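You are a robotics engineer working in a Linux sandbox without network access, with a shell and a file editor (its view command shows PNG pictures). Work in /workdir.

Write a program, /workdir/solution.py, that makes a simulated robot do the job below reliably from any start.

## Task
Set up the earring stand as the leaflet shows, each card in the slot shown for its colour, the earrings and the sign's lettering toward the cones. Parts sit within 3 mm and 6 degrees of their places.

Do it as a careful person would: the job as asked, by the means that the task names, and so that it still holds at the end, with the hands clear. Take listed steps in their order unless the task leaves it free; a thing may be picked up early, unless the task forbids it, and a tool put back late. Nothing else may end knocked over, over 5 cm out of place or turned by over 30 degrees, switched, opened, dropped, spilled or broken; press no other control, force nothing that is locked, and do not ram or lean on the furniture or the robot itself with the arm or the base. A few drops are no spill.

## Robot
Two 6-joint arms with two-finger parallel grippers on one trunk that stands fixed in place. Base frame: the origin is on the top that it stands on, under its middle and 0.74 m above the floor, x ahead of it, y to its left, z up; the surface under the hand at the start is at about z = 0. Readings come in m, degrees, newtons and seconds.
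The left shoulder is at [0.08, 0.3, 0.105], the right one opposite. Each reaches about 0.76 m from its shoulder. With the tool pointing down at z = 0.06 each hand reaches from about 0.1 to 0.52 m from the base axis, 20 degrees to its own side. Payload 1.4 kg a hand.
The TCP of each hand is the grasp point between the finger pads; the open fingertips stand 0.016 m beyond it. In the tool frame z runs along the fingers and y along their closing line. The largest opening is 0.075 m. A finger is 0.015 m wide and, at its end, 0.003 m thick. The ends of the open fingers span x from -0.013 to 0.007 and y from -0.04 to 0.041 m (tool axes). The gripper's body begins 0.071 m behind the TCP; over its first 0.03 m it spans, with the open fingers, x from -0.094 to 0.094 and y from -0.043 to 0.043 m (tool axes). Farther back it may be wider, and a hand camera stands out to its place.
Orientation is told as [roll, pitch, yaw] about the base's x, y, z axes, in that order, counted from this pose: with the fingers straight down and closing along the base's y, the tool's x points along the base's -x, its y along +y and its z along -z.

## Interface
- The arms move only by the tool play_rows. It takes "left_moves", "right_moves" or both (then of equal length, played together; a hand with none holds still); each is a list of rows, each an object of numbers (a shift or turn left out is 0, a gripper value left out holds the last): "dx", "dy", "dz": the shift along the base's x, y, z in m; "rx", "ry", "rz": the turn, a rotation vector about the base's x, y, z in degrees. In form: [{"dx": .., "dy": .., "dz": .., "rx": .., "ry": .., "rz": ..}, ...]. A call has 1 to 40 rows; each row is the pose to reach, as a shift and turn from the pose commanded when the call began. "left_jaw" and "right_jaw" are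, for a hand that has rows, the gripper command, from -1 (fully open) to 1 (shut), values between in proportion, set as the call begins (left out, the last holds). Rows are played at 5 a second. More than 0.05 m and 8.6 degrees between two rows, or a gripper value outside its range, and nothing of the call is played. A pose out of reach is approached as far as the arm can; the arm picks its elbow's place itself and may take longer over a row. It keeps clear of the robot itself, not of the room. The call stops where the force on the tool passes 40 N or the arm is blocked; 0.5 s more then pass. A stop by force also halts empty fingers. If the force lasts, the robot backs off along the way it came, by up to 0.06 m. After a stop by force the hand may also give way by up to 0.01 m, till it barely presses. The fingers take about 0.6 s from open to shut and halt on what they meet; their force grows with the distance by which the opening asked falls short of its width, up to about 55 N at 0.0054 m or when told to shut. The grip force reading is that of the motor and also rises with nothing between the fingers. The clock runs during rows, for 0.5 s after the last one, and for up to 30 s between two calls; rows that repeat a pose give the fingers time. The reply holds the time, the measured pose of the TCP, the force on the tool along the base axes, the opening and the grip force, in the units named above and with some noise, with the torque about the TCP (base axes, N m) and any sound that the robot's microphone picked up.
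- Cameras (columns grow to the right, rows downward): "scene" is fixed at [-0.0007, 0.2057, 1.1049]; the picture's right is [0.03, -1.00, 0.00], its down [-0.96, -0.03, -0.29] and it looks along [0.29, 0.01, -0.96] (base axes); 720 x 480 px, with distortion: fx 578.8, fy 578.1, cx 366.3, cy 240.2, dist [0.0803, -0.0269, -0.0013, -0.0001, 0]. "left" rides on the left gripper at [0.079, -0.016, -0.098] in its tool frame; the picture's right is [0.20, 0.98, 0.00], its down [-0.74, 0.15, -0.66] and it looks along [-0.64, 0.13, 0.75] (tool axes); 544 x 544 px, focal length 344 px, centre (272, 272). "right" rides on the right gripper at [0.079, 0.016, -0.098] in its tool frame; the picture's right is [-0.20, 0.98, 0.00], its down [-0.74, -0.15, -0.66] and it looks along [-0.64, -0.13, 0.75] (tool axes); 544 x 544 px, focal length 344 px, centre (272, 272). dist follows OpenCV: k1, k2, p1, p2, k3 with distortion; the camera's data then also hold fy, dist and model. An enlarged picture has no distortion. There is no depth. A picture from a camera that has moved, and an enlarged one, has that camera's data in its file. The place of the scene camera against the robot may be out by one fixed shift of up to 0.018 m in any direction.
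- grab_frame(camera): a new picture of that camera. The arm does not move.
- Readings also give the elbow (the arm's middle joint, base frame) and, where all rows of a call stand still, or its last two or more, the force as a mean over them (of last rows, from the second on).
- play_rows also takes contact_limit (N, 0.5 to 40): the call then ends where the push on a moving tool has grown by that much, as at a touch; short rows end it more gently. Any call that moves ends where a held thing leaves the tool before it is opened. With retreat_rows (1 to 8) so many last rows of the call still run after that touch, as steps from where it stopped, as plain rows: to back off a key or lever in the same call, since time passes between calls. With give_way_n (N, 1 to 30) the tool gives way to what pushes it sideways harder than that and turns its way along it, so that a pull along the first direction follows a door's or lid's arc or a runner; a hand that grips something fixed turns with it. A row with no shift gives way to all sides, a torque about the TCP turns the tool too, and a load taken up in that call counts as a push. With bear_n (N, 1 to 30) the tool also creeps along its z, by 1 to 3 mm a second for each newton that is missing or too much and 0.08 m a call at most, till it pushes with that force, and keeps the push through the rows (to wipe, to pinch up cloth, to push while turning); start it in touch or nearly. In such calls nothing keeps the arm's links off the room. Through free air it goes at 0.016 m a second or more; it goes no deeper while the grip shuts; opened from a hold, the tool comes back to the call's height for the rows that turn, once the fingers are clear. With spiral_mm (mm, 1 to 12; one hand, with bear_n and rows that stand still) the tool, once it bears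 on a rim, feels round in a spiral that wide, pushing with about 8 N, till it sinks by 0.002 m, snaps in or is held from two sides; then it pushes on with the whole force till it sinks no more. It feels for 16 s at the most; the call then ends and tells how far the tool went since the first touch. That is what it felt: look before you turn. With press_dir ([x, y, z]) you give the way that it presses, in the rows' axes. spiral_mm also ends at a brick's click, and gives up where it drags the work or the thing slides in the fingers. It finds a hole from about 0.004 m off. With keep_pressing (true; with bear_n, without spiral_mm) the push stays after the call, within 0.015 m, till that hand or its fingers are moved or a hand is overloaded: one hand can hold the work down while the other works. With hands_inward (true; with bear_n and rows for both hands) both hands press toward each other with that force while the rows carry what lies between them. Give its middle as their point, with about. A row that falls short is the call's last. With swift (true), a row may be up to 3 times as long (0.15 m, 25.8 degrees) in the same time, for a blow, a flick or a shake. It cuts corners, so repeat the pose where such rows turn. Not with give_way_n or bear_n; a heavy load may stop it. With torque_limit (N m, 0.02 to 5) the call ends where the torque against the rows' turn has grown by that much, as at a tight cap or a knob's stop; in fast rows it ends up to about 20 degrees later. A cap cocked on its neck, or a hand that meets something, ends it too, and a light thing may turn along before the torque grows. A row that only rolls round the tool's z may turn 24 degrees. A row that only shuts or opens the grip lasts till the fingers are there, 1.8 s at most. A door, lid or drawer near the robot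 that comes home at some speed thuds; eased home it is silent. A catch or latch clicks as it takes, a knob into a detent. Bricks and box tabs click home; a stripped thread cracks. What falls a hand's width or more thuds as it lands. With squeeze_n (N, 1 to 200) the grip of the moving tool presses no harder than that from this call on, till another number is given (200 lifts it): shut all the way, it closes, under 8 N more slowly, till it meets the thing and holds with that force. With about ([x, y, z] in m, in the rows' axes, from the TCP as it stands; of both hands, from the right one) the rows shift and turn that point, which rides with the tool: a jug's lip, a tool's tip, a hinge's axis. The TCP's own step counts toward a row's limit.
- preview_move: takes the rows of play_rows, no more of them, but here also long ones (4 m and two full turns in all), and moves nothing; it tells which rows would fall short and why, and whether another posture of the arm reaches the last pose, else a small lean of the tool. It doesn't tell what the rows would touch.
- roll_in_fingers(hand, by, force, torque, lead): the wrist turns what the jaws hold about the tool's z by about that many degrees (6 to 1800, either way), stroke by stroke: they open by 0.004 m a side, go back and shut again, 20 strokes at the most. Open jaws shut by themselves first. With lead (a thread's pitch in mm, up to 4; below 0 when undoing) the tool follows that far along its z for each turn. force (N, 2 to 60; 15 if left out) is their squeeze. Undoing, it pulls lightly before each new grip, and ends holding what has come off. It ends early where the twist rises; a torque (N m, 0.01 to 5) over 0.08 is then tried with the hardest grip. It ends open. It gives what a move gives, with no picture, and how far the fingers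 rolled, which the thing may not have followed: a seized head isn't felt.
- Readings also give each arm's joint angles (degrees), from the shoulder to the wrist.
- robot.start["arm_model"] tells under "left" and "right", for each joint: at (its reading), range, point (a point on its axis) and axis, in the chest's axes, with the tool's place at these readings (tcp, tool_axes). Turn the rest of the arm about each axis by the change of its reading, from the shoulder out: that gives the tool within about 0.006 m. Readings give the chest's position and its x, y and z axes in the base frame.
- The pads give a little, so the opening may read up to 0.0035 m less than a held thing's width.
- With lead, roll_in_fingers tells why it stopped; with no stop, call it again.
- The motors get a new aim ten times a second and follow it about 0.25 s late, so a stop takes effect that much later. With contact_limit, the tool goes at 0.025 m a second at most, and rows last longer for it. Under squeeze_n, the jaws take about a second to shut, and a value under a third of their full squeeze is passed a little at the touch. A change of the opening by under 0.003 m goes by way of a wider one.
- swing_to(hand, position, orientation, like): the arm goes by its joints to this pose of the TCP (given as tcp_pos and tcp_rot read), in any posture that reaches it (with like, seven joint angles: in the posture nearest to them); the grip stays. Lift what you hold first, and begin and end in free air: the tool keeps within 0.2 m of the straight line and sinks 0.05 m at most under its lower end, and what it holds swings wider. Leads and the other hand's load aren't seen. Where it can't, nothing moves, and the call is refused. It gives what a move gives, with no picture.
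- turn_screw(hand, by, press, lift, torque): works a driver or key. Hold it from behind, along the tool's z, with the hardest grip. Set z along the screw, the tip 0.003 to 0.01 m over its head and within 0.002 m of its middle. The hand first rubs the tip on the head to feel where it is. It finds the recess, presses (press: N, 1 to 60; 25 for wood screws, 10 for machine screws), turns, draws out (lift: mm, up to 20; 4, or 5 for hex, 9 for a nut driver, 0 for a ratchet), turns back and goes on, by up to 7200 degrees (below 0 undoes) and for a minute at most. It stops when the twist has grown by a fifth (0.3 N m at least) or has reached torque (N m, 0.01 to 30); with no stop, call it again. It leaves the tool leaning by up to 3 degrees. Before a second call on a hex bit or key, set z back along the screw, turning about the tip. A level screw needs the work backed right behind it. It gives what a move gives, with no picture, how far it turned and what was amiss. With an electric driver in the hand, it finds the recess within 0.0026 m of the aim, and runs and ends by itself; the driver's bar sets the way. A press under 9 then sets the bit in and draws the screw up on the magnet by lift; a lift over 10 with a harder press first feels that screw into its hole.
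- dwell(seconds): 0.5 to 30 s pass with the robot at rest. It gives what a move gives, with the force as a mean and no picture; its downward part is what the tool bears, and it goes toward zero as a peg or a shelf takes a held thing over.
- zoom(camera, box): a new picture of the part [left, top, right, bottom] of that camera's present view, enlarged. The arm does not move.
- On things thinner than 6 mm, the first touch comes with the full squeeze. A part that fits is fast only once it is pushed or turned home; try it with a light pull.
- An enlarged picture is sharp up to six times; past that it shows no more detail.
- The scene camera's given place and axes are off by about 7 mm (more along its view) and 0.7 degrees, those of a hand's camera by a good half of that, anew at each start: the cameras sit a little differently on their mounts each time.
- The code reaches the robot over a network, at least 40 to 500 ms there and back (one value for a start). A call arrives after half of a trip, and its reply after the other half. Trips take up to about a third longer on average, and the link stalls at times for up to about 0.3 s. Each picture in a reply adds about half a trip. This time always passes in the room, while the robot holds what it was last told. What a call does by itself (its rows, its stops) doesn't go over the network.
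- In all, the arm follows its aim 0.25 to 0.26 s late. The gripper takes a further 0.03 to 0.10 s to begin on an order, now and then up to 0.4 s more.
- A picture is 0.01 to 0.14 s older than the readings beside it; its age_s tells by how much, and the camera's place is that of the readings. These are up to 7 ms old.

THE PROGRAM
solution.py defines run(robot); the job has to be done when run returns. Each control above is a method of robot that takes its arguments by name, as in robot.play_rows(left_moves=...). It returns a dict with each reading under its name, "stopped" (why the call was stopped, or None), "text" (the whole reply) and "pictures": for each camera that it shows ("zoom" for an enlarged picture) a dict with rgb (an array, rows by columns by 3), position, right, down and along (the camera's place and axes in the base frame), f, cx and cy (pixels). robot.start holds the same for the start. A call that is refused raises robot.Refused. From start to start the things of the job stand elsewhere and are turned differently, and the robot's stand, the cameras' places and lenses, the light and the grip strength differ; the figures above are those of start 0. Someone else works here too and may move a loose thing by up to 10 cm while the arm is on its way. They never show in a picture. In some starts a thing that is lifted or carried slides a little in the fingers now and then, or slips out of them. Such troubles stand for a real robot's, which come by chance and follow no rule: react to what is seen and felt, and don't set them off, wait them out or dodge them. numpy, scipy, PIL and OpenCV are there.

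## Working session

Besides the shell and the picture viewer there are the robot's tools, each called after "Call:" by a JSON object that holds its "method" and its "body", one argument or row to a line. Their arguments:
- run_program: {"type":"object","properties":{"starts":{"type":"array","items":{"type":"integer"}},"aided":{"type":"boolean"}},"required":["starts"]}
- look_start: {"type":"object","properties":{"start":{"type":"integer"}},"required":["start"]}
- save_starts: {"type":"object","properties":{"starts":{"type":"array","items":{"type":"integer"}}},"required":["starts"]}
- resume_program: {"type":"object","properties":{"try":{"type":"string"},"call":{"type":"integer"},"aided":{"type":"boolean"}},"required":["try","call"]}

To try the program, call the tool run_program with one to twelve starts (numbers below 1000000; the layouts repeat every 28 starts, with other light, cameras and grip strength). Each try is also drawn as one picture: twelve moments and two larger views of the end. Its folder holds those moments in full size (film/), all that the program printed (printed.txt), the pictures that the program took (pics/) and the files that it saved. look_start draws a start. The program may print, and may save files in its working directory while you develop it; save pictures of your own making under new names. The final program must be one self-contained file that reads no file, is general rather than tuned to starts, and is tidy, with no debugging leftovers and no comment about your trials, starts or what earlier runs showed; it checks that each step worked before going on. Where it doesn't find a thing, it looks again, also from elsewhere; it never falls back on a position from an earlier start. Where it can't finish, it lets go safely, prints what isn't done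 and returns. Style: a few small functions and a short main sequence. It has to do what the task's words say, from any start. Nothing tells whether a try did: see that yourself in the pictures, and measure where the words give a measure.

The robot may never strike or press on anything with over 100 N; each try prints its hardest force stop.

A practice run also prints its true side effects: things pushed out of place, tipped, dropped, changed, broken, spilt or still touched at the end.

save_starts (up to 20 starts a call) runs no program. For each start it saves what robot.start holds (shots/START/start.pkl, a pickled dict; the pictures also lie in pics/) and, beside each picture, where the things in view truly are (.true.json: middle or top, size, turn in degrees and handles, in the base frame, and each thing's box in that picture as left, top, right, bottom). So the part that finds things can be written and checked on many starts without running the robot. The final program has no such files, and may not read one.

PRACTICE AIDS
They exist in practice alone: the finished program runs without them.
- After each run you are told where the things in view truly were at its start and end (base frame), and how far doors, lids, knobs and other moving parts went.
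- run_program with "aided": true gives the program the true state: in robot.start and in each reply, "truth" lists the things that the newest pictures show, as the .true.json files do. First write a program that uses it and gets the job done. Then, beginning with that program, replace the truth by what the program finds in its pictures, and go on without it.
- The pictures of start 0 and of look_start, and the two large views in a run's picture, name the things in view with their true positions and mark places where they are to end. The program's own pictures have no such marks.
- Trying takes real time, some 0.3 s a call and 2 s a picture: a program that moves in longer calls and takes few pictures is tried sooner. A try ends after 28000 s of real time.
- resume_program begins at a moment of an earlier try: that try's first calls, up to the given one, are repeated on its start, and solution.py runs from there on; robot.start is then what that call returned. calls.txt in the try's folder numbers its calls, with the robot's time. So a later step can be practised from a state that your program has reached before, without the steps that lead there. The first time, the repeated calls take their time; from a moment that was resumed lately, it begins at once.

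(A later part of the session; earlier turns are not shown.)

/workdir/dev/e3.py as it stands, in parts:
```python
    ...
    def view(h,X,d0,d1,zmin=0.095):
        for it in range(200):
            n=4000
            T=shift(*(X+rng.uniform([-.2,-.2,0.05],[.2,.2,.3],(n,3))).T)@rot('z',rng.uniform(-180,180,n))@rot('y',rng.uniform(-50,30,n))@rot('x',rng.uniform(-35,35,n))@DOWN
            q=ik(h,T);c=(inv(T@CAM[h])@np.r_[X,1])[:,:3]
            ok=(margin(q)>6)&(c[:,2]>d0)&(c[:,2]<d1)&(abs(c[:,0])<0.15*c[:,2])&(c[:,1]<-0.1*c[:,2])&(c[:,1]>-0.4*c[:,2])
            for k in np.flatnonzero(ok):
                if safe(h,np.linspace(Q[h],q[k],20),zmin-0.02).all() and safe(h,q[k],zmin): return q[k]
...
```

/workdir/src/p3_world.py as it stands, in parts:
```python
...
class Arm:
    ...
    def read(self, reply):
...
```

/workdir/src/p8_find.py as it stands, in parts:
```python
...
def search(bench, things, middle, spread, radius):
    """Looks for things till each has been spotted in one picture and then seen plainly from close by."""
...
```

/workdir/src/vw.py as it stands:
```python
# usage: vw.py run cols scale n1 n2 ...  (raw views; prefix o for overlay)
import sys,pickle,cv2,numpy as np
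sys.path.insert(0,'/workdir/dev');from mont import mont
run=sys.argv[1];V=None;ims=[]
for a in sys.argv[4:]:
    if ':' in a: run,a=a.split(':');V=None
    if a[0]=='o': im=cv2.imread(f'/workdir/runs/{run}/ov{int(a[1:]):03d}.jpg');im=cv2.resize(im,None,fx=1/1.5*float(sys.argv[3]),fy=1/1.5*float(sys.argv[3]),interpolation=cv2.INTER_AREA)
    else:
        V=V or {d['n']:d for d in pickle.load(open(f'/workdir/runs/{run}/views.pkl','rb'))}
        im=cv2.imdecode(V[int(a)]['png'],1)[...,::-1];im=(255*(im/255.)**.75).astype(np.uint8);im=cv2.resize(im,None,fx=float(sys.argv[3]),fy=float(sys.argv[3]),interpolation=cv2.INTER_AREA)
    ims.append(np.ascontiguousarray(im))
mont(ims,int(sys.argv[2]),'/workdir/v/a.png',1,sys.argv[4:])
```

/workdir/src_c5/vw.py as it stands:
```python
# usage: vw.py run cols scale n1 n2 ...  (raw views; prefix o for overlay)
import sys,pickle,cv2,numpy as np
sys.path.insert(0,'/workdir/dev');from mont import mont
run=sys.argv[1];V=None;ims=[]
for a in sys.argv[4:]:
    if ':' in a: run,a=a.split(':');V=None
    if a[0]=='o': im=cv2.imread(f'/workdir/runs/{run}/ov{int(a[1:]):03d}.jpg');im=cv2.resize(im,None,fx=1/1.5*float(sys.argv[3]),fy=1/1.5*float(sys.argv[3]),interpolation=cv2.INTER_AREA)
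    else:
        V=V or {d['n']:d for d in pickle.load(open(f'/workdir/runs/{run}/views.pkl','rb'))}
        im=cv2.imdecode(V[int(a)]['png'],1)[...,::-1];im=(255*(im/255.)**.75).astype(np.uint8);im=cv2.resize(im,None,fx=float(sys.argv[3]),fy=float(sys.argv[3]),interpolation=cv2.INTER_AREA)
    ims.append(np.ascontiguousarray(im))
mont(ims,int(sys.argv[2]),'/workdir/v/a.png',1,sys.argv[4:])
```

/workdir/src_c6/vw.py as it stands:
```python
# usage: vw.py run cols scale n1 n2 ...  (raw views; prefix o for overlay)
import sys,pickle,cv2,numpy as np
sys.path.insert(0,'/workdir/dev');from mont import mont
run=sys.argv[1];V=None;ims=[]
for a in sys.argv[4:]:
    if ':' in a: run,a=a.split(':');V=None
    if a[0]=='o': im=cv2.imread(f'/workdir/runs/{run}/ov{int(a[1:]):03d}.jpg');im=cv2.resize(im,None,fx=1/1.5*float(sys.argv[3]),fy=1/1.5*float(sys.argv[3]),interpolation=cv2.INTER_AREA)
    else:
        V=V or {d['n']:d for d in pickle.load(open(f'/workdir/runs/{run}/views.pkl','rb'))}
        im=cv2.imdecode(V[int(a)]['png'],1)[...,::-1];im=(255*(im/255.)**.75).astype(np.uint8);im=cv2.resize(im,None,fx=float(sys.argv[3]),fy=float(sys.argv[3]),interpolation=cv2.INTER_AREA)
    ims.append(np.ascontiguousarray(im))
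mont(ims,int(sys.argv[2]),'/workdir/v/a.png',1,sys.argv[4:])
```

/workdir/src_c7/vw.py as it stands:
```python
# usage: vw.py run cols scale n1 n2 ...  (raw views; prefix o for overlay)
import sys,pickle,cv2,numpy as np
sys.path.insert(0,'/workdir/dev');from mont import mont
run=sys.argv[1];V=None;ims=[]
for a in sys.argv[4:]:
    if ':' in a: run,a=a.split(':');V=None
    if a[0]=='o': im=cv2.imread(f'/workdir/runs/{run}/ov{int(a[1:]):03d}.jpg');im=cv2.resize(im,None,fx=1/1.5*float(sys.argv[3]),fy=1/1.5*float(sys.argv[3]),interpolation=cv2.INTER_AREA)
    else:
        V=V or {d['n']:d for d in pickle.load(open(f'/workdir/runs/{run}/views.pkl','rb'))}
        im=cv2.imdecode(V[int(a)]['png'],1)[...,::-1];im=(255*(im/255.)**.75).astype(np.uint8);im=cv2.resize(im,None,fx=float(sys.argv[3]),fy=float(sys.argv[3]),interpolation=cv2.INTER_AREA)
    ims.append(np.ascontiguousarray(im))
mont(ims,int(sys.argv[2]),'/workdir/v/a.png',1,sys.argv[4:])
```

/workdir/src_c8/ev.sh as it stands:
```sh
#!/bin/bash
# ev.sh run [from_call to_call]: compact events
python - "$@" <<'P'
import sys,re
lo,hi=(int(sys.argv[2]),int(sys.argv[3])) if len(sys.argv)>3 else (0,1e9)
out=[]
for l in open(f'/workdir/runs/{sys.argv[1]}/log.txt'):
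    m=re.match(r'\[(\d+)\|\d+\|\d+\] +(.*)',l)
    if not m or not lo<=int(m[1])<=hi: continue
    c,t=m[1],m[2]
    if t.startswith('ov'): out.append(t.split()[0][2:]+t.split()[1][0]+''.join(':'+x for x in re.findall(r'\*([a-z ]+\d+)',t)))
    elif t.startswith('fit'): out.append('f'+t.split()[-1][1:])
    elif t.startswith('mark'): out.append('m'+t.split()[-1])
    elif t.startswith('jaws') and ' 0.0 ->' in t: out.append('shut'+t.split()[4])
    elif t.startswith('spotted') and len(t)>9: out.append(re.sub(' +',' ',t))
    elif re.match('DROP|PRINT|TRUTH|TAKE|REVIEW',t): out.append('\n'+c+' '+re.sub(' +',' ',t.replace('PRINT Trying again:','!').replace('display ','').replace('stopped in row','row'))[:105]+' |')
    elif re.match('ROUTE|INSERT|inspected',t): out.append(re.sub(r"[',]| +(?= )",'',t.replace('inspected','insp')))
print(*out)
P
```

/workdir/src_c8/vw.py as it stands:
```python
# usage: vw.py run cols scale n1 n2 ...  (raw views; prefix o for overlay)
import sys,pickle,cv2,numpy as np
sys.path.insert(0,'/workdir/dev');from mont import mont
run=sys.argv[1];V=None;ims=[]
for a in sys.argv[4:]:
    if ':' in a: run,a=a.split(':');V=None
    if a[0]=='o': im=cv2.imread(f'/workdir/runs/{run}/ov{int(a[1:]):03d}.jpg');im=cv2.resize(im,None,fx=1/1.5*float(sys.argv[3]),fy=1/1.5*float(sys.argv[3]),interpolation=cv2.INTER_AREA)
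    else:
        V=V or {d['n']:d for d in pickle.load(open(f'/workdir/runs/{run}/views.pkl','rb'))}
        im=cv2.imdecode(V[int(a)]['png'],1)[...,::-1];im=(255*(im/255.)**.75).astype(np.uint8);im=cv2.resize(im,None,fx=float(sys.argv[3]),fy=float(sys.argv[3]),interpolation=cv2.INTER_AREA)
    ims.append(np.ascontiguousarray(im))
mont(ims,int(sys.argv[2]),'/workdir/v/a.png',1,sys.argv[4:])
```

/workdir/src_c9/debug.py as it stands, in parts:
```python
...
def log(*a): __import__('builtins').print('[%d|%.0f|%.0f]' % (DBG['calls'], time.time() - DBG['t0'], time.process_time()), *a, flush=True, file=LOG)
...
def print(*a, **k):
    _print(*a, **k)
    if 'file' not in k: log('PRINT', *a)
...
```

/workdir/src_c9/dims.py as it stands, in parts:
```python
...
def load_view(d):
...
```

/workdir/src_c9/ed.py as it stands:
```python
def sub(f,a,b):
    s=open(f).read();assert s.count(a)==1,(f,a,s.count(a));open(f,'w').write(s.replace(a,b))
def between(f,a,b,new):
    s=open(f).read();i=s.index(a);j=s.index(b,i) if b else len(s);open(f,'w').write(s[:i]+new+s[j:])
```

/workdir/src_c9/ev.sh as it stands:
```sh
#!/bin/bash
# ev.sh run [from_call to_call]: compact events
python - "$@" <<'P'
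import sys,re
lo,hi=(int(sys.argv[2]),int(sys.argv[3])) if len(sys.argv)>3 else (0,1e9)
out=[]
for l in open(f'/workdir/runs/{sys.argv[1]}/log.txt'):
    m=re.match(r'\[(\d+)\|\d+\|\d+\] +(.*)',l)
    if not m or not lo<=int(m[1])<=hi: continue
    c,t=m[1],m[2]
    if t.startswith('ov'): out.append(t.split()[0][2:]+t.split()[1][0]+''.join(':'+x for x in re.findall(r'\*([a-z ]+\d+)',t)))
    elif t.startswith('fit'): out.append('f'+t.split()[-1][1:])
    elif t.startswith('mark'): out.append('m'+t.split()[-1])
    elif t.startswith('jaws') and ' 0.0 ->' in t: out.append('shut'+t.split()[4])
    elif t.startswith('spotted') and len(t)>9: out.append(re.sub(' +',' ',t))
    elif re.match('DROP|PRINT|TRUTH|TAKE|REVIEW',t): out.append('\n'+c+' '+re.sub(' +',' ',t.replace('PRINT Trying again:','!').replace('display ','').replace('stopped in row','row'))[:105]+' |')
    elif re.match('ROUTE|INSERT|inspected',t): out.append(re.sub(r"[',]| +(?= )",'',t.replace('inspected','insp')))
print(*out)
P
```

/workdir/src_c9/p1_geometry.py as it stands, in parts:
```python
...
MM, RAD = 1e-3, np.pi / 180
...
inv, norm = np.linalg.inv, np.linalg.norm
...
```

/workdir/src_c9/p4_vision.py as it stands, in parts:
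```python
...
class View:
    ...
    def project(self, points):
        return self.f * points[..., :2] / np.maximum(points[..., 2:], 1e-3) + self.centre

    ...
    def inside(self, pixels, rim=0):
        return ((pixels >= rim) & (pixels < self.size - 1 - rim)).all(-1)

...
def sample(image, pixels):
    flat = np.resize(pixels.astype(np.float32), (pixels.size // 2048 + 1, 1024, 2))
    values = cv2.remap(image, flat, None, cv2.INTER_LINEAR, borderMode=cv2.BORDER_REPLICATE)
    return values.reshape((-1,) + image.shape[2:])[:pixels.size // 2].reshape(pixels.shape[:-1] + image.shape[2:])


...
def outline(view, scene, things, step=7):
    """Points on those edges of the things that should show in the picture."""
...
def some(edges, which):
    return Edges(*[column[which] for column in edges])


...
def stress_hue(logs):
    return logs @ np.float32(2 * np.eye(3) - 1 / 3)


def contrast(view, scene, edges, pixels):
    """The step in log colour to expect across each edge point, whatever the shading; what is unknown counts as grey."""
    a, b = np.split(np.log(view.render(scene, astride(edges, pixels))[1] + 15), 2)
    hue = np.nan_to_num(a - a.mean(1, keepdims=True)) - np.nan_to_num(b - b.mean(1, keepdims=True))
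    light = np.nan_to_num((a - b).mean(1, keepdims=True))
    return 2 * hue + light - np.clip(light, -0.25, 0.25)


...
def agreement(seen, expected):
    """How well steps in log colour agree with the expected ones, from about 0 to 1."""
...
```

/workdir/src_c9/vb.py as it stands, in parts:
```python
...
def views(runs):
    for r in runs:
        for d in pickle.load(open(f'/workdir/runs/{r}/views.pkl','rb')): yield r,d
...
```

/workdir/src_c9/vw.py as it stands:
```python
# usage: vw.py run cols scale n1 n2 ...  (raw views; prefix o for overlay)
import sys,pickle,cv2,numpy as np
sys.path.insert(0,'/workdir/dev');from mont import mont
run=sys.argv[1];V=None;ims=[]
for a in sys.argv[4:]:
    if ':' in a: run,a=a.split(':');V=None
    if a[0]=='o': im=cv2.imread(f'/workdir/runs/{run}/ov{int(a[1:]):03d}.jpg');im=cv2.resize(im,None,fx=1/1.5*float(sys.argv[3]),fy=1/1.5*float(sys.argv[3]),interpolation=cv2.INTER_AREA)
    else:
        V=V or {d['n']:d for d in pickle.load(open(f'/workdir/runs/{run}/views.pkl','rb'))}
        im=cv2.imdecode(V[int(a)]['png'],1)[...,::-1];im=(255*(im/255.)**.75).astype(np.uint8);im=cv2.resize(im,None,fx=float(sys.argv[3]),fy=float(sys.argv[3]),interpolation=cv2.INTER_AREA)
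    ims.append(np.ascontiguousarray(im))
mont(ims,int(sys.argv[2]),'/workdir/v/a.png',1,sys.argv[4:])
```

```bash
cd /workdir/src; ./ev.sh 023_start149 150 260 | cut -c1-700; cat p4_vision.py | sed -n 1,235p
```

```text
51l:side88 shut25.2 
154 TRUTH stepped side [0.396, 0.154, 0.032] -84.0 92 [0.023, 0.04] | 52l:side95 
156 TAKE side right at [ 0. -6. 78.] z [ 0. 0.7 -0.7] x [0. 0.7 0.7] | 
158 TRUTH stepped side [0.277, 0.112, 0.18] 135.0 89 [0.136, 0.224] | 53r:side88 shut5.1 INSERT side 
169 TRUTH stepped side [0.318, 0.165, 0.149] -92.0 4 [0.047, 0.252] | 54r:side98 
170 TRUTH stepped side [0.317, 0.165, 0.149] -92.0 4 [0.047, 0.252] | 55s:plin86 
172 TRUTH stepped side [0.316, 0.162, 0.131] -93.0 5 [0.025, 0.236] | 56r:side99 57s 
176 TRUTH stepped side [0.321, 0.161, 0.108] -92.0 0 [0.007, 0.209] | 58r:side98 
179 TRUTH stepped side [0.322, 0.162, 0.107] -92.0 0 [0.006, 0.207] | 59r:side99 ROUTE rail [left] 3.0 
182 TAKE rail left at [20. 0. 21.] z [ 0.3 0. -1. ] x [-1. 0. -0.3] | 60l:rail36 
185 ! the rail isn't where it was | 61s:plin84 
190 TRUTH slotted rail [0.309, 0.355, 0.022] -90.0 0 [0.009, 0.035] | 
190 TRUTH slotted rail [0.192, 0.347, 0.019] 79.0 10 [0.0, 0.038] | 62l:rail71 insp rail True [185. 349.6 19.4] yaw 79 up 1.00 ROUTE rail [left] 2.4 
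191 TAKE rail left at [ 0. 0. 21.] z [-0.3 0. -1. ] x [ 1. -0. -0.3] | 63l:rail88 64l:rail71 shut22.0 
199 TRUTH slotted rail [0.307, 0.354, 0.043] -90.0 1 [0.029, 0.056] | 65l:rail75 INSERT rail 
201 TRUTH slotted rail [0.272, 0.068, 0.103] -91.0 1 [0.089, 0.117] | 66l:rail81 67s 
204 TRUTH slotted rail [0.278, 0.064, 0.078] -93.0 0 [0.064, 0.091] | 68l:rail80 69s 
214 TRUTH slotted rail [0.28, 0.065, 0.062] -92.0 3 [0.042, 0.082] | 70l:rail85 
216 TRUTH slotted rail [0.28, 0.065, 0.071] -92.0 3 [0.051, 0.092] | 71l:rail83 72s:rail18 
225 TRUTH slotted rail [0.279, 0.067, 0.06] -92.0 4 [0.037, 0.083] | 73l:rail89 
227 TRUTH slotted rail [0.278, 0.068, 0.072] -93.0 4 [0.049, 0.096] | 74l:rail85 75s:rail24 
233 TRUTH slotted rail [0.28, 0.066, 0.06] -92.0 4 [0.037, 0.083] | 76l:rail64 
236 TRUTH slotted rail [0.28, 0.065, 0.054] -92.0 8 [0.022, 0.085] | 77l:rail77 78r:rail60 79l:rail79 80l:rail76 ROUTE rail [right left] 9.0 
246 TAKE rail right at [-60. 0. 21.] z [ 0.7 0. -0.7] x [-0.7 0. -0.7] | 81r:rail62 82r:rail30 shut21.5 
257 TRUTH slotted rail [0.19, 0.341, 0.025] 79.0 1 [0.011, 0.039] | 83r:rail87 
259 TAKE rail left at [40. 0. 5.] z [-0.5 0. -0.9] x [ 0.9 -0. -0.5] |

# ---------------------------------------------------------------- seeing

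Edges = namedtuple("Edges", "points pixels normals owners")
Guess = namedtuple("Guess", "pose spread score", defaults=[1])
GOOD_MATCH = 0.6
ASKEW = (4, 4, 10, 8, 8, 5)  # the spread of a guess at a thing that has fallen on others


class View:
    """A picture, with the camera that took it and the things that may show in it."""

    def __init__(self, picture, camera, things, arms):
        self.image, self.camera = picture["rgb"].astype(np.float32), camera
        self.f, self.centre = picture["f"], np.array([picture["cx"], picture["cy"]]) - 0.5
        self.size, self.things, self.arms = np.array(self.image.shape[1::-1]), things, arms

    def project(self, points):
        return self.f * points[..., :2] / np.maximum(points[..., 2:], 1e-3) + self.centre

    def rays(self, pixels):
        return np.c_[(pixels - self.centre) / self.f, np.ones(len(pixels))]

    def inside(self, pixels, rim=0):
        return ((pixels >= rim) & (pixels < self.size - 1 - rim)).all(-1)

    def eye(self):
        return self.camera.pose()[:3, 3]

    def blocked(self, points, berth=0.0):
        """Which points of the room the arms hide."""
        hidden = np.zeros(len(points), bool)
        for arm in self.arms:
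            middles, radii = arm.spheres()
            k = radii > (0.035 if arm is self.camera.parent else 0.008)
            hidden |= behind(self.eye(), middles[k], radii[k] + berth, points)
        return hidden

    def scene(self):
        """Each thing that has a place, with its pose in the camera's axes."""
        back = inv(self.camera.pose())
        return {thing: back @ thing.pose() for thing in self.things if thing.found()}

    def render(self, scene, pixels):
        """The depth, colour and surface normal to expect at these pixels."""
        rays = self.rays(pixels)
        depth, colour, normal = np.full(len(rays), np.inf), np.full(rays.shape, np.nan), np.zeros(rays.shape)
        for thing, T in scene.items():
            far, face = thing.shape.cast(-T[:3, 3] @ T[:3, :3], rays @ T[:3, :3])
            k = far < depth
            depth[k], colour[k] = far[k], thing.shape.colours[face[k]]
            normal[k] = thing.shape.planes[face[k], :3] @ T[:3, :3].T
        return depth, colour, normal


def sample(image, pixels):
    flat = np.resize(pixels.astype(np.float32), (pixels.size // 2048 + 1, 1024, 2))
    values = cv2.remap(image, flat, None, cv2.INTER_LINEAR, borderMode=cv2.BORDER_REPLICATE)
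    return values.reshape((-1,) + image.shape[2:])[:pixels.size // 2].reshape(pixels.shape[:-1] + image.shape[2:])


def behind(eye, middles, radii, points):
    """Which points of the room these spheres hide from the eye."""
    far = norm(points - eye, axis=1)[:, None]
    along = (points - eye) @ (middles - eye).T / far
    aside = ((middles - eye) ** 2).sum(1) - along ** 2
    return ((aside < radii ** 2) & (along > 0) & (along < far)).any(1)


def outline(view, scene, things, step=7):
    """Points on those edges of the things that should show in the picture."""
    points, directions, owners = [], [], []
    for index, thing in enumerate(things):
        T, edges = scene[thing], thing.shape.edges
        first, second = [((inv(T)[:3, 3] - edges[:, 0]) * edges[:, k]).sum(1) > 0 for k in (2, 3)]
        edges = edges[np.where((edges[:, 2] * edges[:, 3]).sum(1) < 0.8, first | second, first != second)]
        a, b = apply(T, edges[:, 0]), apply(T, edges[:, 1])
        counts = (3 * norm(b - a, axis=1) * view.f / np.maximum((a + b)[:, 2] / 2, 0.1) / step).astype(int) + 1
        k = np.repeat(np.arange(len(counts)), counts)
        share = (np.arange(len(k)) - (np.cumsum(counts) - counts)[k] + 0.5) / counts[k]
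        points.append(a[k] + share[:, None] * (b - a)[k])
        directions.append((b - a)[k] / counts[k, None])
        owners.append(np.full(len(k), index))
    P, D, owners = np.vstack(points), np.vstack(directions), np.concatenate(owners)
    normals = (D[:, :2] * P[:, 2:] - P[:, :2] * D[:, 2:])[:, ::-1] * [1, -1]
    lengths = norm(normals, axis=1) + 1e-12
    run = np.cumsum(view.f * lengths / np.maximum(P[:, 2], 0.02) ** 2) // step
    edges = Edges(P, view.project(P), normals / lengths[:, None], owners)
    edges = some(edges, (P[:, 2] > 0.02) & view.inside(edges.pixels, 3) & (np.diff(run, prepend=0) > 0))
    depth, colour, normal = [np.split(v, 2) for v in view.render(scene, astride(edges, 0.05))]
    with np.errstate(invalid="ignore"):
        crease = (abs(depth[0] - depth[1]) > MM) | ((normal[0] * normal[1]).sum(1) < 0.8)
    alike = (colour[0] == colour[1]).all(1)
    front = (crease | ~alike) & (abs(np.minimum(*depth) - edges.points[:, 2]) < MM)
    edges, alike = some(edges, front), alike[front]
    alone = np.equal(*np.split(view.render(scene, astride(edges, 3))[1], 2)).all(1)
    return some(edges, (alone | ~alike) & ~view.blocked(apply(view.camera.pose(), edges.points), 0.003))


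def some(edges, which):
    return Edges(*[column[which] for column in edges])


def astride(edges, pixels):
    return np.vstack([edges.pixels + pixels * edges.normals, edges.pixels - pixels * edges.normals])


def stress_hue(logs):
    return logs @ np.float32(2 * np.eye(3) - 1 / 3)


def contrast(view, scene, edges, pixels):
    """The step in log colour to expect across each edge point, whatever the shading; what is unknown counts as grey."""
    a, b = np.split(np.log(view.render(scene, astride(edges, pixels))[1] + 15), 2)
    hue = np.nan_to_num(a - a.mean(1, keepdims=True)) - np.nan_to_num(b - b.mean(1, keepdims=True))
    light = np.nan_to_num((a - b).mean(1, keepdims=True))
    return 2 * hue + light - np.clip(light, -0.25, 0.25)


def sensitivity(view, things, edges, root):
    """How each edge point moves and turns, and its edge shifts in the picture, with the belief's modes."""
    back, own = adjoint(inv(view.camera.pose())), view.camera.motion()
    motion = np.array([back @ (thing.motion() - own) @ root for thing in things])[edges.owners]
    P = edges.points
    across = np.c_[edges.normals, -(edges.normals * P[:, :2]).sum(1) / P[:, 2]] * view.f / P[:, 2:]
    return motion, np.einsum("nk,nkm->nm", np.c_[across, np.cross(P, across)], motion)


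def agreement(seen, expected):
    """How well steps in log colour agree with the expected ones, from about 0 to 1."""
    size = norm(expected, axis=-1)
    sure = np.clip(size / 0.5 - 0.3, 0, 1)
    strength = np.sqrt(np.einsum("...k,...k", seen, seen))
    along = np.einsum("...nk,nk->...n", seen, (expected / (size[:, None] + 1e-9)).astype(np.float32))
    return sure * np.maximum(along, -0.05) / (strength + 0.15 + 0.2 * size) + (1 - sure) * 0.4 * strength / (strength + 0.2)


def coarse_fit(view, scene, things, edges, root):
    """The mix of the belief's modes that lays the edges best on the picture, by annealed random search."""
    edges = some(edges, rng.permutation(len(edges.points))[:240])
    motion, slopes = sensitivity(view, things, edges, root)
    variances, modes = np.linalg.eigh(slopes.T @ slopes / len(slopes))
    spread, modes = np.sqrt(abs(variances[::-1])), modes.T[::-1]
    if spread[0] < 0.8:
        return np.zeros(root.shape[1])
    count = min(9, (spread > 0.4).sum())
    spread, modes = spread[:count], modes[:count]
    motion = np.moveaxis(motion @ modes.T, -1, 0)
    moves = (motion[..., :3] + np.cross(motion[..., 3:], edges.points)).astype(np.float32)
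    turns, points = motion[..., 3:].astype(np.float32), edges.points.astype(np.float32)
    width = np.clip(norm(spread) / 3, 1.5, 9)
    trials = rng.normal(size=(int(np.clip(40 * norm(spread) ** 1.5, 300, 2500)), count))
    trials[0] = 0
    while True:
        expected = contrast(view, scene, edges, width)
        image = stress_hue(np.log(cv2.GaussianBlur(view.image, (0, 0), 0.4 * width) + 15))
        for _ in range(2):
            move, turn = [np.tensordot(trials.astype(np.float32), part, 1) for part in (moves, turns)]
            pixels = view.project(points + move + np.cross(turn, move) / 2)
            steps = sample(image, pixels + width * edges.normals) - sample(image, pixels - width * edges.normals)
            score = np.where(view.inside(pixels), agreement(steps, expected), 0.15).mean(1) - 0.003 * (trials ** 2).sum(1)
            best = trials[np.argsort(-score)[:30]]
            noise = rng.normal(size=(400, count)) / np.sqrt(2 + (spread / (0.7 * width)) ** 2)
            trials = np.vstack([best, best[(rng.random(400) ** 2 * 30).astype(int)] + noise])
        if width <= 1.5:
            return best[0] @ modes
        width = max(1.5, width * 0.6)


def measure(view, edges, expected, reach):
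    """How far from each edge point, along its normal, the picture has such an edge, and how plainly."""
    places = np.arange(-reach - 1.5, reach + 1.6, 0.5)
    line = edges.pixels + places[:, None, None] * edges.normals
    profile = sum(sample(view.image, line + aside * edges.normals[:, ::-1] * [1, -1]) for aside in range(-3, 4, 2)) / 4
    steps, places = stress_hue((profile[4:] - profile[:-4]) / (profile.mean(0) + 15)), places[2:-2]
    size, strength = norm(expected, axis=1), norm(steps, axis=2)
    cosine = np.einsum("tnk,nk->tn", steps, expected) / (size * strength + 1e-9)
    steps = strength * np.where(size > 0.35, np.clip(4 * cosine, 0, 1), 1)
    peaks = np.where((steps[1:-1] >= steps[2:]) & (steps[1:-1] > steps[:-2]), steps[1:-1], 0)
    k = (peaks * np.exp(-(places[1:-1, None] / reach) ** 2)).argmax(0)
    each = np.arange(len(k))
    a, b, c = steps[k, each], steps[k + 1, each], steps[k + 2, each]
    weights = np.clip((peaks[k, each] - 0.04) / 0.2, 0, 1)
    return np.where(weights > 0, places[k + 1] + 0.25 * (c - a) / np.maximum(2 * b - a - c, 1e-6), 0), weights


def align(view, things, search=True):
    """Corrects the belief by the things' edges. Tells of each thing that should show how well it matched."""
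    belief = view.camera.belief
    before, root, scene = belief.x.copy(), belief.root(), view.scene()
    edges, step = outline(view, scene, things), 7
    if len(edges.points) < 60:
        edges, step = outline(view, scene, things, 3), 3
    if len(edges.points) < 10:
        return {}
    mix = coarse_fit(view, scene, things, edges, root) if search else np.zeros(root.shape[1])
    for reach in (3, 2):
        belief.x = before + root @ mix
        scene = view.scene()
        edges = outline(view, scene, things, step)
        if len(edges.points) < 10:
            belief.x = before
            return {}
        expected = contrast(view, scene, edges, 1.5)
        offsets, weights = measure(view, edges, expected, reach)
        slopes = sensitivity(view, things, edges, root)[1]
        offsets += slopes @ mix
        counts = np.bincount(edges.owners, minlength=len(things))
        trust = weights / (0.3 + (0.25 * MM * view.f / edges.points[:, 2]) ** 2) / (7 / step + counts[edges.owners] / 60)
        for width in (2, 1.2, 0.8, 0.6):
            weighted = slopes.T * trust / (1 + ((offsets - slopes @ mix) / width) ** 2) ** 2
            mix = np.linalg.solve(weighted @ slopes + np.eye(len(mix)), weighted @ offsets)
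    plain = np.clip(norm(expected, axis=1) / 0.6, 0.15, 1)
    tolerance = np.maximum(1, 0.4 * MM * view.f / edges.points[:, 2])
    found = (weights > 0.2) & (abs(offsets - slopes @ mix) < tolerance)
    due, met = [np.bincount(edges.owners, w, len(things)) for w in (plain, plain * found)]
    match = met / (due + 1e-9)
    enough = due + counts / 2 >= 10
    weighted = weighted * ((match > GOOD_MATCH) & enough)[edges.owners]
    gain = inv(weighted @ slopes + np.eye(len(mix)))
    belief.x, belief.cov = before + root @ gain @ weighted @ offsets, root @ gain @ root.T
    return {thing: match[i] for i, thing in enumerate(things) if enough[i]}


def tone(logs):
    """Log colours weighted so that hue counts much and shade little."""
    return logs @ (3 * np.eye(3) - 2.6 / 3)


def clues(view, colour):
    """For every other pixel: the place that it shows, whether a thing could rest there, how far its colour leans from
    the expected toward this one, how much that proves, and the edges that nothing known explains (at twice their angle)."""
    logs, wanted = np.log(cv2.GaussianBlur(view.image, (0, 0), 0.9) + 15), np.log(np.add(colour, 15))
    down, across = [part[::2, ::2].reshape(-1, 3) for part in np.gradient(stress_hue(logs), axis=(0, 1))]
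    size, seen = logs[::2, ::2].shape[:2], logs[::2, ::2].reshape(-1, 3)
```

```bash
cd /workdir/src; grep -E "FOUND rail|spotted rail" ../runs/023_start149/log.txt | cut -c1-200; grep -E "ov(2[0-9]|3[0-9]|4[0-9]|5[0-9]|6[0-3]) " ../runs/023_start149/log.txt | grep -oE "ov[0-9]+ [a-z]+|\*?rail[0-9]+" | tr '\n' ' '; python vw.py 023_start149 3 0.9 o63 o64 o65 o67 o72 o79
```

```text
[54|350|54]    spotted rail [304.5 337.8  21.1] yaw 90 up 1.00
[61|419|64]    spotted rail [185.6 351.7  14.3] yaw 79 up 1.00
[72|543|85] FOUND rail [184.1 350.3  19.8] yaw 79 up 1.00
[72|543|85] FOUND rail [303.3 336.9  24.3] yaw 90 up 1.00
ov20 left ov21 scene ov22 left *rail86 ov23 scene rail90 ov24 scene rail92 ov25 left *rail85 rail78 ov26 scene ov27 right ov28 scene ov29 left ov30 left rail63 rail99 ov31 left rail64 rail98 ov32 scene rail79 rail74 ov33 scene rail82 rail79 ov34 left rail38 rail42 ov35 right rail69 rail80 ov36 left rail44 ov37 left rail32 ov38 left rail11 ov39 scene rail74 rail74 ov40 left ov41 scene rail74 rail75 ov42 right ov43 left ov44 left ov45 scene rail14 ov46 left ov47 scene rail0 ov48 left ov49 left ov50 left rail81 rail75 ov51 left rail62 ov52 left rail55 rail64 ov53 right rail31 ov54 right rail49 rail75 ov55 scene rail73 ov56 right rail56 rail74 ov57 scene rail75 ov58 right rail10 rail81 ov59 right rail44 rail84 ov60 left *rail36 rail96 ov61 scene rail82 rail73 ov62 left *rail71 rail96 ov63 left rail39 *rail88 
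```

View /workdir/v/a.png

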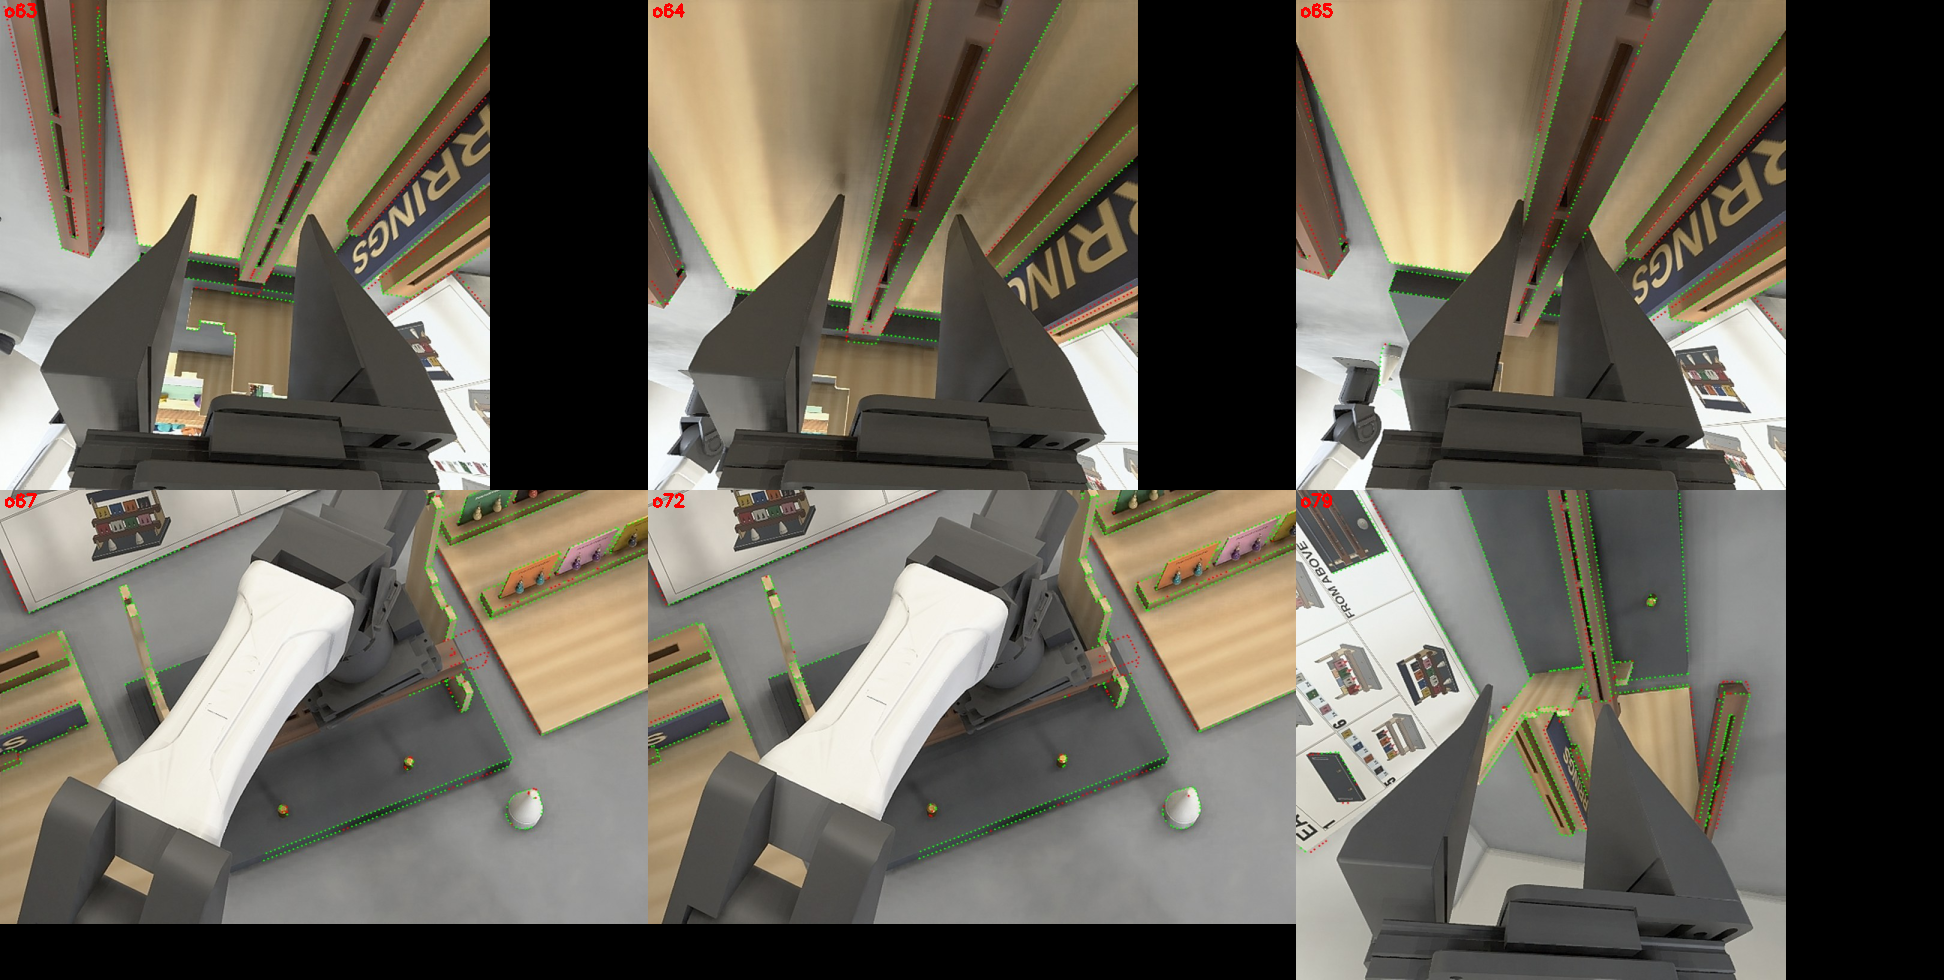

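```bash
cd /workdir/src; cat tf.py | cut -c1-260; cat vo.py | cut -c1-220 | head -30; ls ../runs/*/views.pkl | wc -l
```

```text
# offline test of hunt/best_fit on fallen parts: tf.py [indices]
__name__='x';exec(open('/workdir/src/dims.py').read());exec(open('/workdir/src/overlay.py').read())
CASES=[(43,(48,50),'side',(270,42,50)),(60,(37,38),'side',(366,268,43)),(62,(28,29),'side',(377,217,45)),(68,(27,28),'side',(362,375,63)),
(39,(318,319),'sign',(388,270,74)),(41,(324,325),'sign',(425,78,50)),(64,(231,232),'sign',(424,237,123)),(42,(49,50),'rail',(256,131,35)),
(74,(186,),'green card',(300,61,78)),(74,(218,),'pink card',(307,39,101)),(74,(73,),'blue card',(346,61,143)),(39,(108,),'blue card',(115,-4,5)),(39,(165,),'yellow card',(466,-339,5)),
(45,(182,),'red card',(482,200,5)),(64,(107,),'black card',(467,19,14)),(64,(101,),'orange card',(296,-20,29))]
KINDS=dict(side=side_kind(),rail=rail_kind(),sign=sign_kind(),card=card_kind())
def prep(d,name):
    v=load_view(d);v.arms=v.arms+[];[setattr(t,'pivot',None) for t in v.things if t.par in('left','right')];cnt=2 if name in('side','rail') else 1
    same=[t for t in v.things if t.name==name]
    if len(same)==cnt: v.things.remove([t for t in same if not t.par][-1] if any(not t.par for t in same) else same[-1])
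    t=Thing(v.camera.belief,name,SH[name]);t.rests=KINDS[name.split()[-1]].falls;t.headings=(-360,360);v.things.append(t);return v,t
if sys.argv[0].endswith('tf.py'):
  ims=[];labs=[]
  for i in (map(int,sys.argv[1:]) if sys.argv[1:] else range(len(CASES))):
    s,ns,name,c=CASES[i];V={d['n']:d for d in pickle.load(open(f'/workdir/runs/019_start{s}/views.pkl','rb'))}
    for n in ns:
        v,t=prep(V[n],name);t0=time.time();G=hunt(v,t);t1=time.time();f=best_fit(v,t,G)
        mid=lambda P:apply(P,t.shape.middle[None])[0]*1e3
        print(i,s,n,V[n]['cam'][0],name,'%.1fs'%(t1-t0),' '.join('%.0f:%.2f%s'%(norm(mid(g.pose)-c),g.score,'a'*(g.spread is ASKEW)) for g in G),'=> %.2f'%f.score,f.pose is not None and (mid(f.pose)-c).round(),flush=True)
        if f.pose is not None: lay(t,f.pose,ASKEW)
        ims.append(cv2.resize(overlay(v,[t]*t.found()) if t.found() else v.image.astype(np.uint8)[...,::-1].copy(),(400,300),interpolation=cv2.INTER_AREA));labs.append(f'{i}:{n}')
  mont(ims,4,'/workdir/v/a.png',1,labs)
# vo.py cols scale run:n ...  refit saved views and show overlays
NOMAIN=1;exec(open('/workdir/src/vb.py').read())
ims=[]
for a in sys.argv[3:]:
    r,n=a.split(':');d=[d for _,d in views([r]) if d['n']==int(n)][0];v=rebuild(d);T=[t for t in v.things if t.name not in('table','finger','leaflet')];m={}
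    for t in T:
        c=shift(*t.shape.middle);t.put(None,t.pose()@c,np.array([1.5,1.5,1.5,.8,.8,.8]),inv(c));m.update(align(v,[t]))
    print(a,' '.join('%s%.0f'%(t.name[:4],x*100) for t,x in m.items()));ims.append(overlay(v,T,float(sys.argv[2])))
mont(ims,int(sys.argv[1]),'/workdir/v/a.png',1,sys.argv[3:])
91
```

```bash
cd /workdir/src; export OMP_NUM_THREADS=1; python - <<'E'
exec(open('ed.py').read())
sub('p4_vision.py','''def tone(logs):''','''def slip(view, thing):
    """How far a long thing lies off along its length, judged only by the edges that run across it; None where they tell nothing."""
    scene = view.scene()
    edges, axis = outline(view, scene, [thing], 2), scene[thing][:3, 0]
    flow = view.project(edges.points + MM * axis) - edges.pixels
    edges = some(edges, abs((flow * edges.normals).sum(1)) > np.maximum(0.3 * norm(flow, axis=1), 0.15))
    if len(edges.points) < 12:
        return None
    shifts = np.arange(-120, 121) * 0.00025
    pixels = view.project(edges.points + np.multiply.outer(shifts, axis)[:, None])
    image = stress_hue(np.log(cv2.GaussianBlur(view.image, (0, 0), 0.6) + 15))
    steps = sample(image, pixels + 1.5 * edges.normals) - sample(image, pixels - 1.5 * edges.normals)
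    scores = np.where(view.inside(pixels), agreement(steps, contrast(view, scene, edges, 1.5)), 0.1).mean(1)
    best = shifts[scores.argmax()]
    slip.info = len(edges.points), scores.max(), scores[abs(shifts - best) > 0.004].max(), scores[abs(shifts) < 0.0021].max(), best
    return best if scores.max() > scores[abs(shifts - best) > 0.004].max() + 0.08 else None


def tone(logs):''')
E
cat > ts.py <<'E'
# slip test on saved views: ts.py runs...
__name__='x';exec(open('/workdir/src/dims.py').read())
import re
for run in sys.argv[1:]:
    V={d['n']:d for d in pickle.load(open(f'/workdir/runs/{run}/views.pkl','rb'))};out=[]
    for l in open(f'/workdir/runs/{run}/log.txt'):
        m=re.search(r' ov(\d+) .*\*rail(\d+)',l)
        if not m or int(m[2])<60 or int(m[1]) not in V: continue
        v=load_view(V[int(m[1])]);k=[('*' in x) for x in re.findall(r'\*?rail',l)]
        for t in [t for t in v.things if t.name=='rail']:
            slip.info=None;s=slip(v,t);i=slip.info
            if i and (abs(i[4])>.0025 and i[1]-i[2]>.05): out.append('[%s%s %s n%d %.2f %.2f %.2f s%.0f]'%(m[1],V[int(m[1])]['cam'][0],(t.par or '-')[0],*i[:4],i[4]*1e3))
            elif i: out.append('.' if s is not None else '?')
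    print(run[-8:],''.join(out),flush=True)
E
sed -n 1,30p dims.py | cut -c1-250; python ts.py 023_start149 $(cd ../runs; ls -d 020*)
```

```text
# usage: dims.py name reach runs...   per-plane offsets of a shape from saved views
exec(open('/workdir/src/fake.py').read())
SH={'plinth':PLINTH,'side':SIDE,'rail':RAIL,'sign':SIGN,'cone':CONE,'part board':PART_BOARD,'card board':CARD_BOARD,'leaflet':LEAFLET,'table':TABLE,'fixtures':FIXTURES}
SH.update({c+' card':s for c,s in CARDS.items()})
class FA:
    def __init__(s,sp): s.sp=sp
    def spheres(s): return s.sp
def load_view(d):
    B=Belief();cam=Thing(B,d['cam']).put(None,d['T'],np.zeros(6));arms=[FA(s) for s in d['spheres']];T=[];nf=0
    for n,P,par in d['things']:
        if n=='finger': sh=finger_shape(1-2*(nf%2));nf+=1
        elif n in SH: sh=SH[n]
        else: continue
        t=Thing(B,n,sh).put(None,P,np.zeros(6));t.par=par;T.append(t)
    if d['cam']!='scene':
        k=('left','right').index(d['cam']);m,r=arms[k].sp;arms[k]=FA((m[r>.035],r[r>.035]))
    img=d['rgb'] if 'rgb' in d else cv2.imdecode(d['png'],1)
    return View(dict(rgb=img,f=d['f'],cx=d['c'][0]+.5,cy=d['c'][1]+.5),cam,T,arms)
if __name__=='__main__':
    name,reach=sys.argv[1],float(sys.argv[2]);rows=[];keys={}
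    for run in sys.argv[3:]:
      for d in pickle.load(open(run+'/views.pkl','rb')):
        v=load_view(d);sc=v.scene()
        for t in v.things:
            if not (t.name==name or name=='card' and t.name.endswith(' card')): continue
            e=outline(v,sc,[t],4)
            if len(e.points)<30: continue
            off,w=measure(v,e,contrast(v,sc,e,1.5),reach)
            if (w>.2).mean()<.5: continue
            L=apply(inv(sc[t]),e.points);E=t.shape.edges;a,b=E[:,0],E[:,1]
start149 [22l - n53 0.46 0.10 0.03 s21].[25l - n31 0.34 0.18 0.12 s21]..??[64l - n46 0.29 0.22 0.22 s21][65l - n55 0.34 0.29 0.33 s-4][65l l n25 0.42 0.19 0.07 s21][66l l n24 0.47 0.23 0.13 s22][68l l n23 0.45 0.22 0.11 s22][70l l n24 0.32 0.25 0.13 s22]??????.[79l p n40 0.30 0.14 0.14 s-24]??..?.?.?.?.?.?.[527l p n38 0.41 0.07 0.05 s-18]
start100 [31l - n42 0.51 0.34 0.17 s-17][31l - n42 0.59 0.09 0.09 s-9][32l - n31 0.52 0.11 0.10 s-13][32l - n47 0.57 0.14 0.12 s-8]?[55l - n28 0.56 0.10 0.08 s-8]?.[57l - n19 0.56 0.20 0.16 s-8]................................
start103 ................................
start104 ..........?.?.....?....?...
start106 ........[50l l n36 0.37 0.23 0.31 s3]......[58r - n45 0.33 0.25 0.27 s5].............
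start108 ........?.?.?...........
start110 ....[43l - n49 0.36 0.29 0.34 s3]................
start111 ...............................
_start41 .................?..?.?
_start85 ..............[50r - n35 0.52 0.29 0.43 s3]?[51r - n48 0.40 0.30 0.34 s4].[52r r n41 0.37 0.26 0.30 s3].[53r r n39 0.35 0.23 0.24 s4].[55r r n39 0.39 0.25 0.28 s4].[57r r n37 0.38 0.24 0.29 s4]....
_start87 [21l - n23 0.47 0.30 0.28 s-19]..........?.................
_start98 .....................[59r p n38 0.56 0.23 0.49 s3].[61r p n40 0.52 0.28 0.46 s3]..
_start99 .......................?.[79r l n31 0.43 0.35 0.26 s-5].......
```

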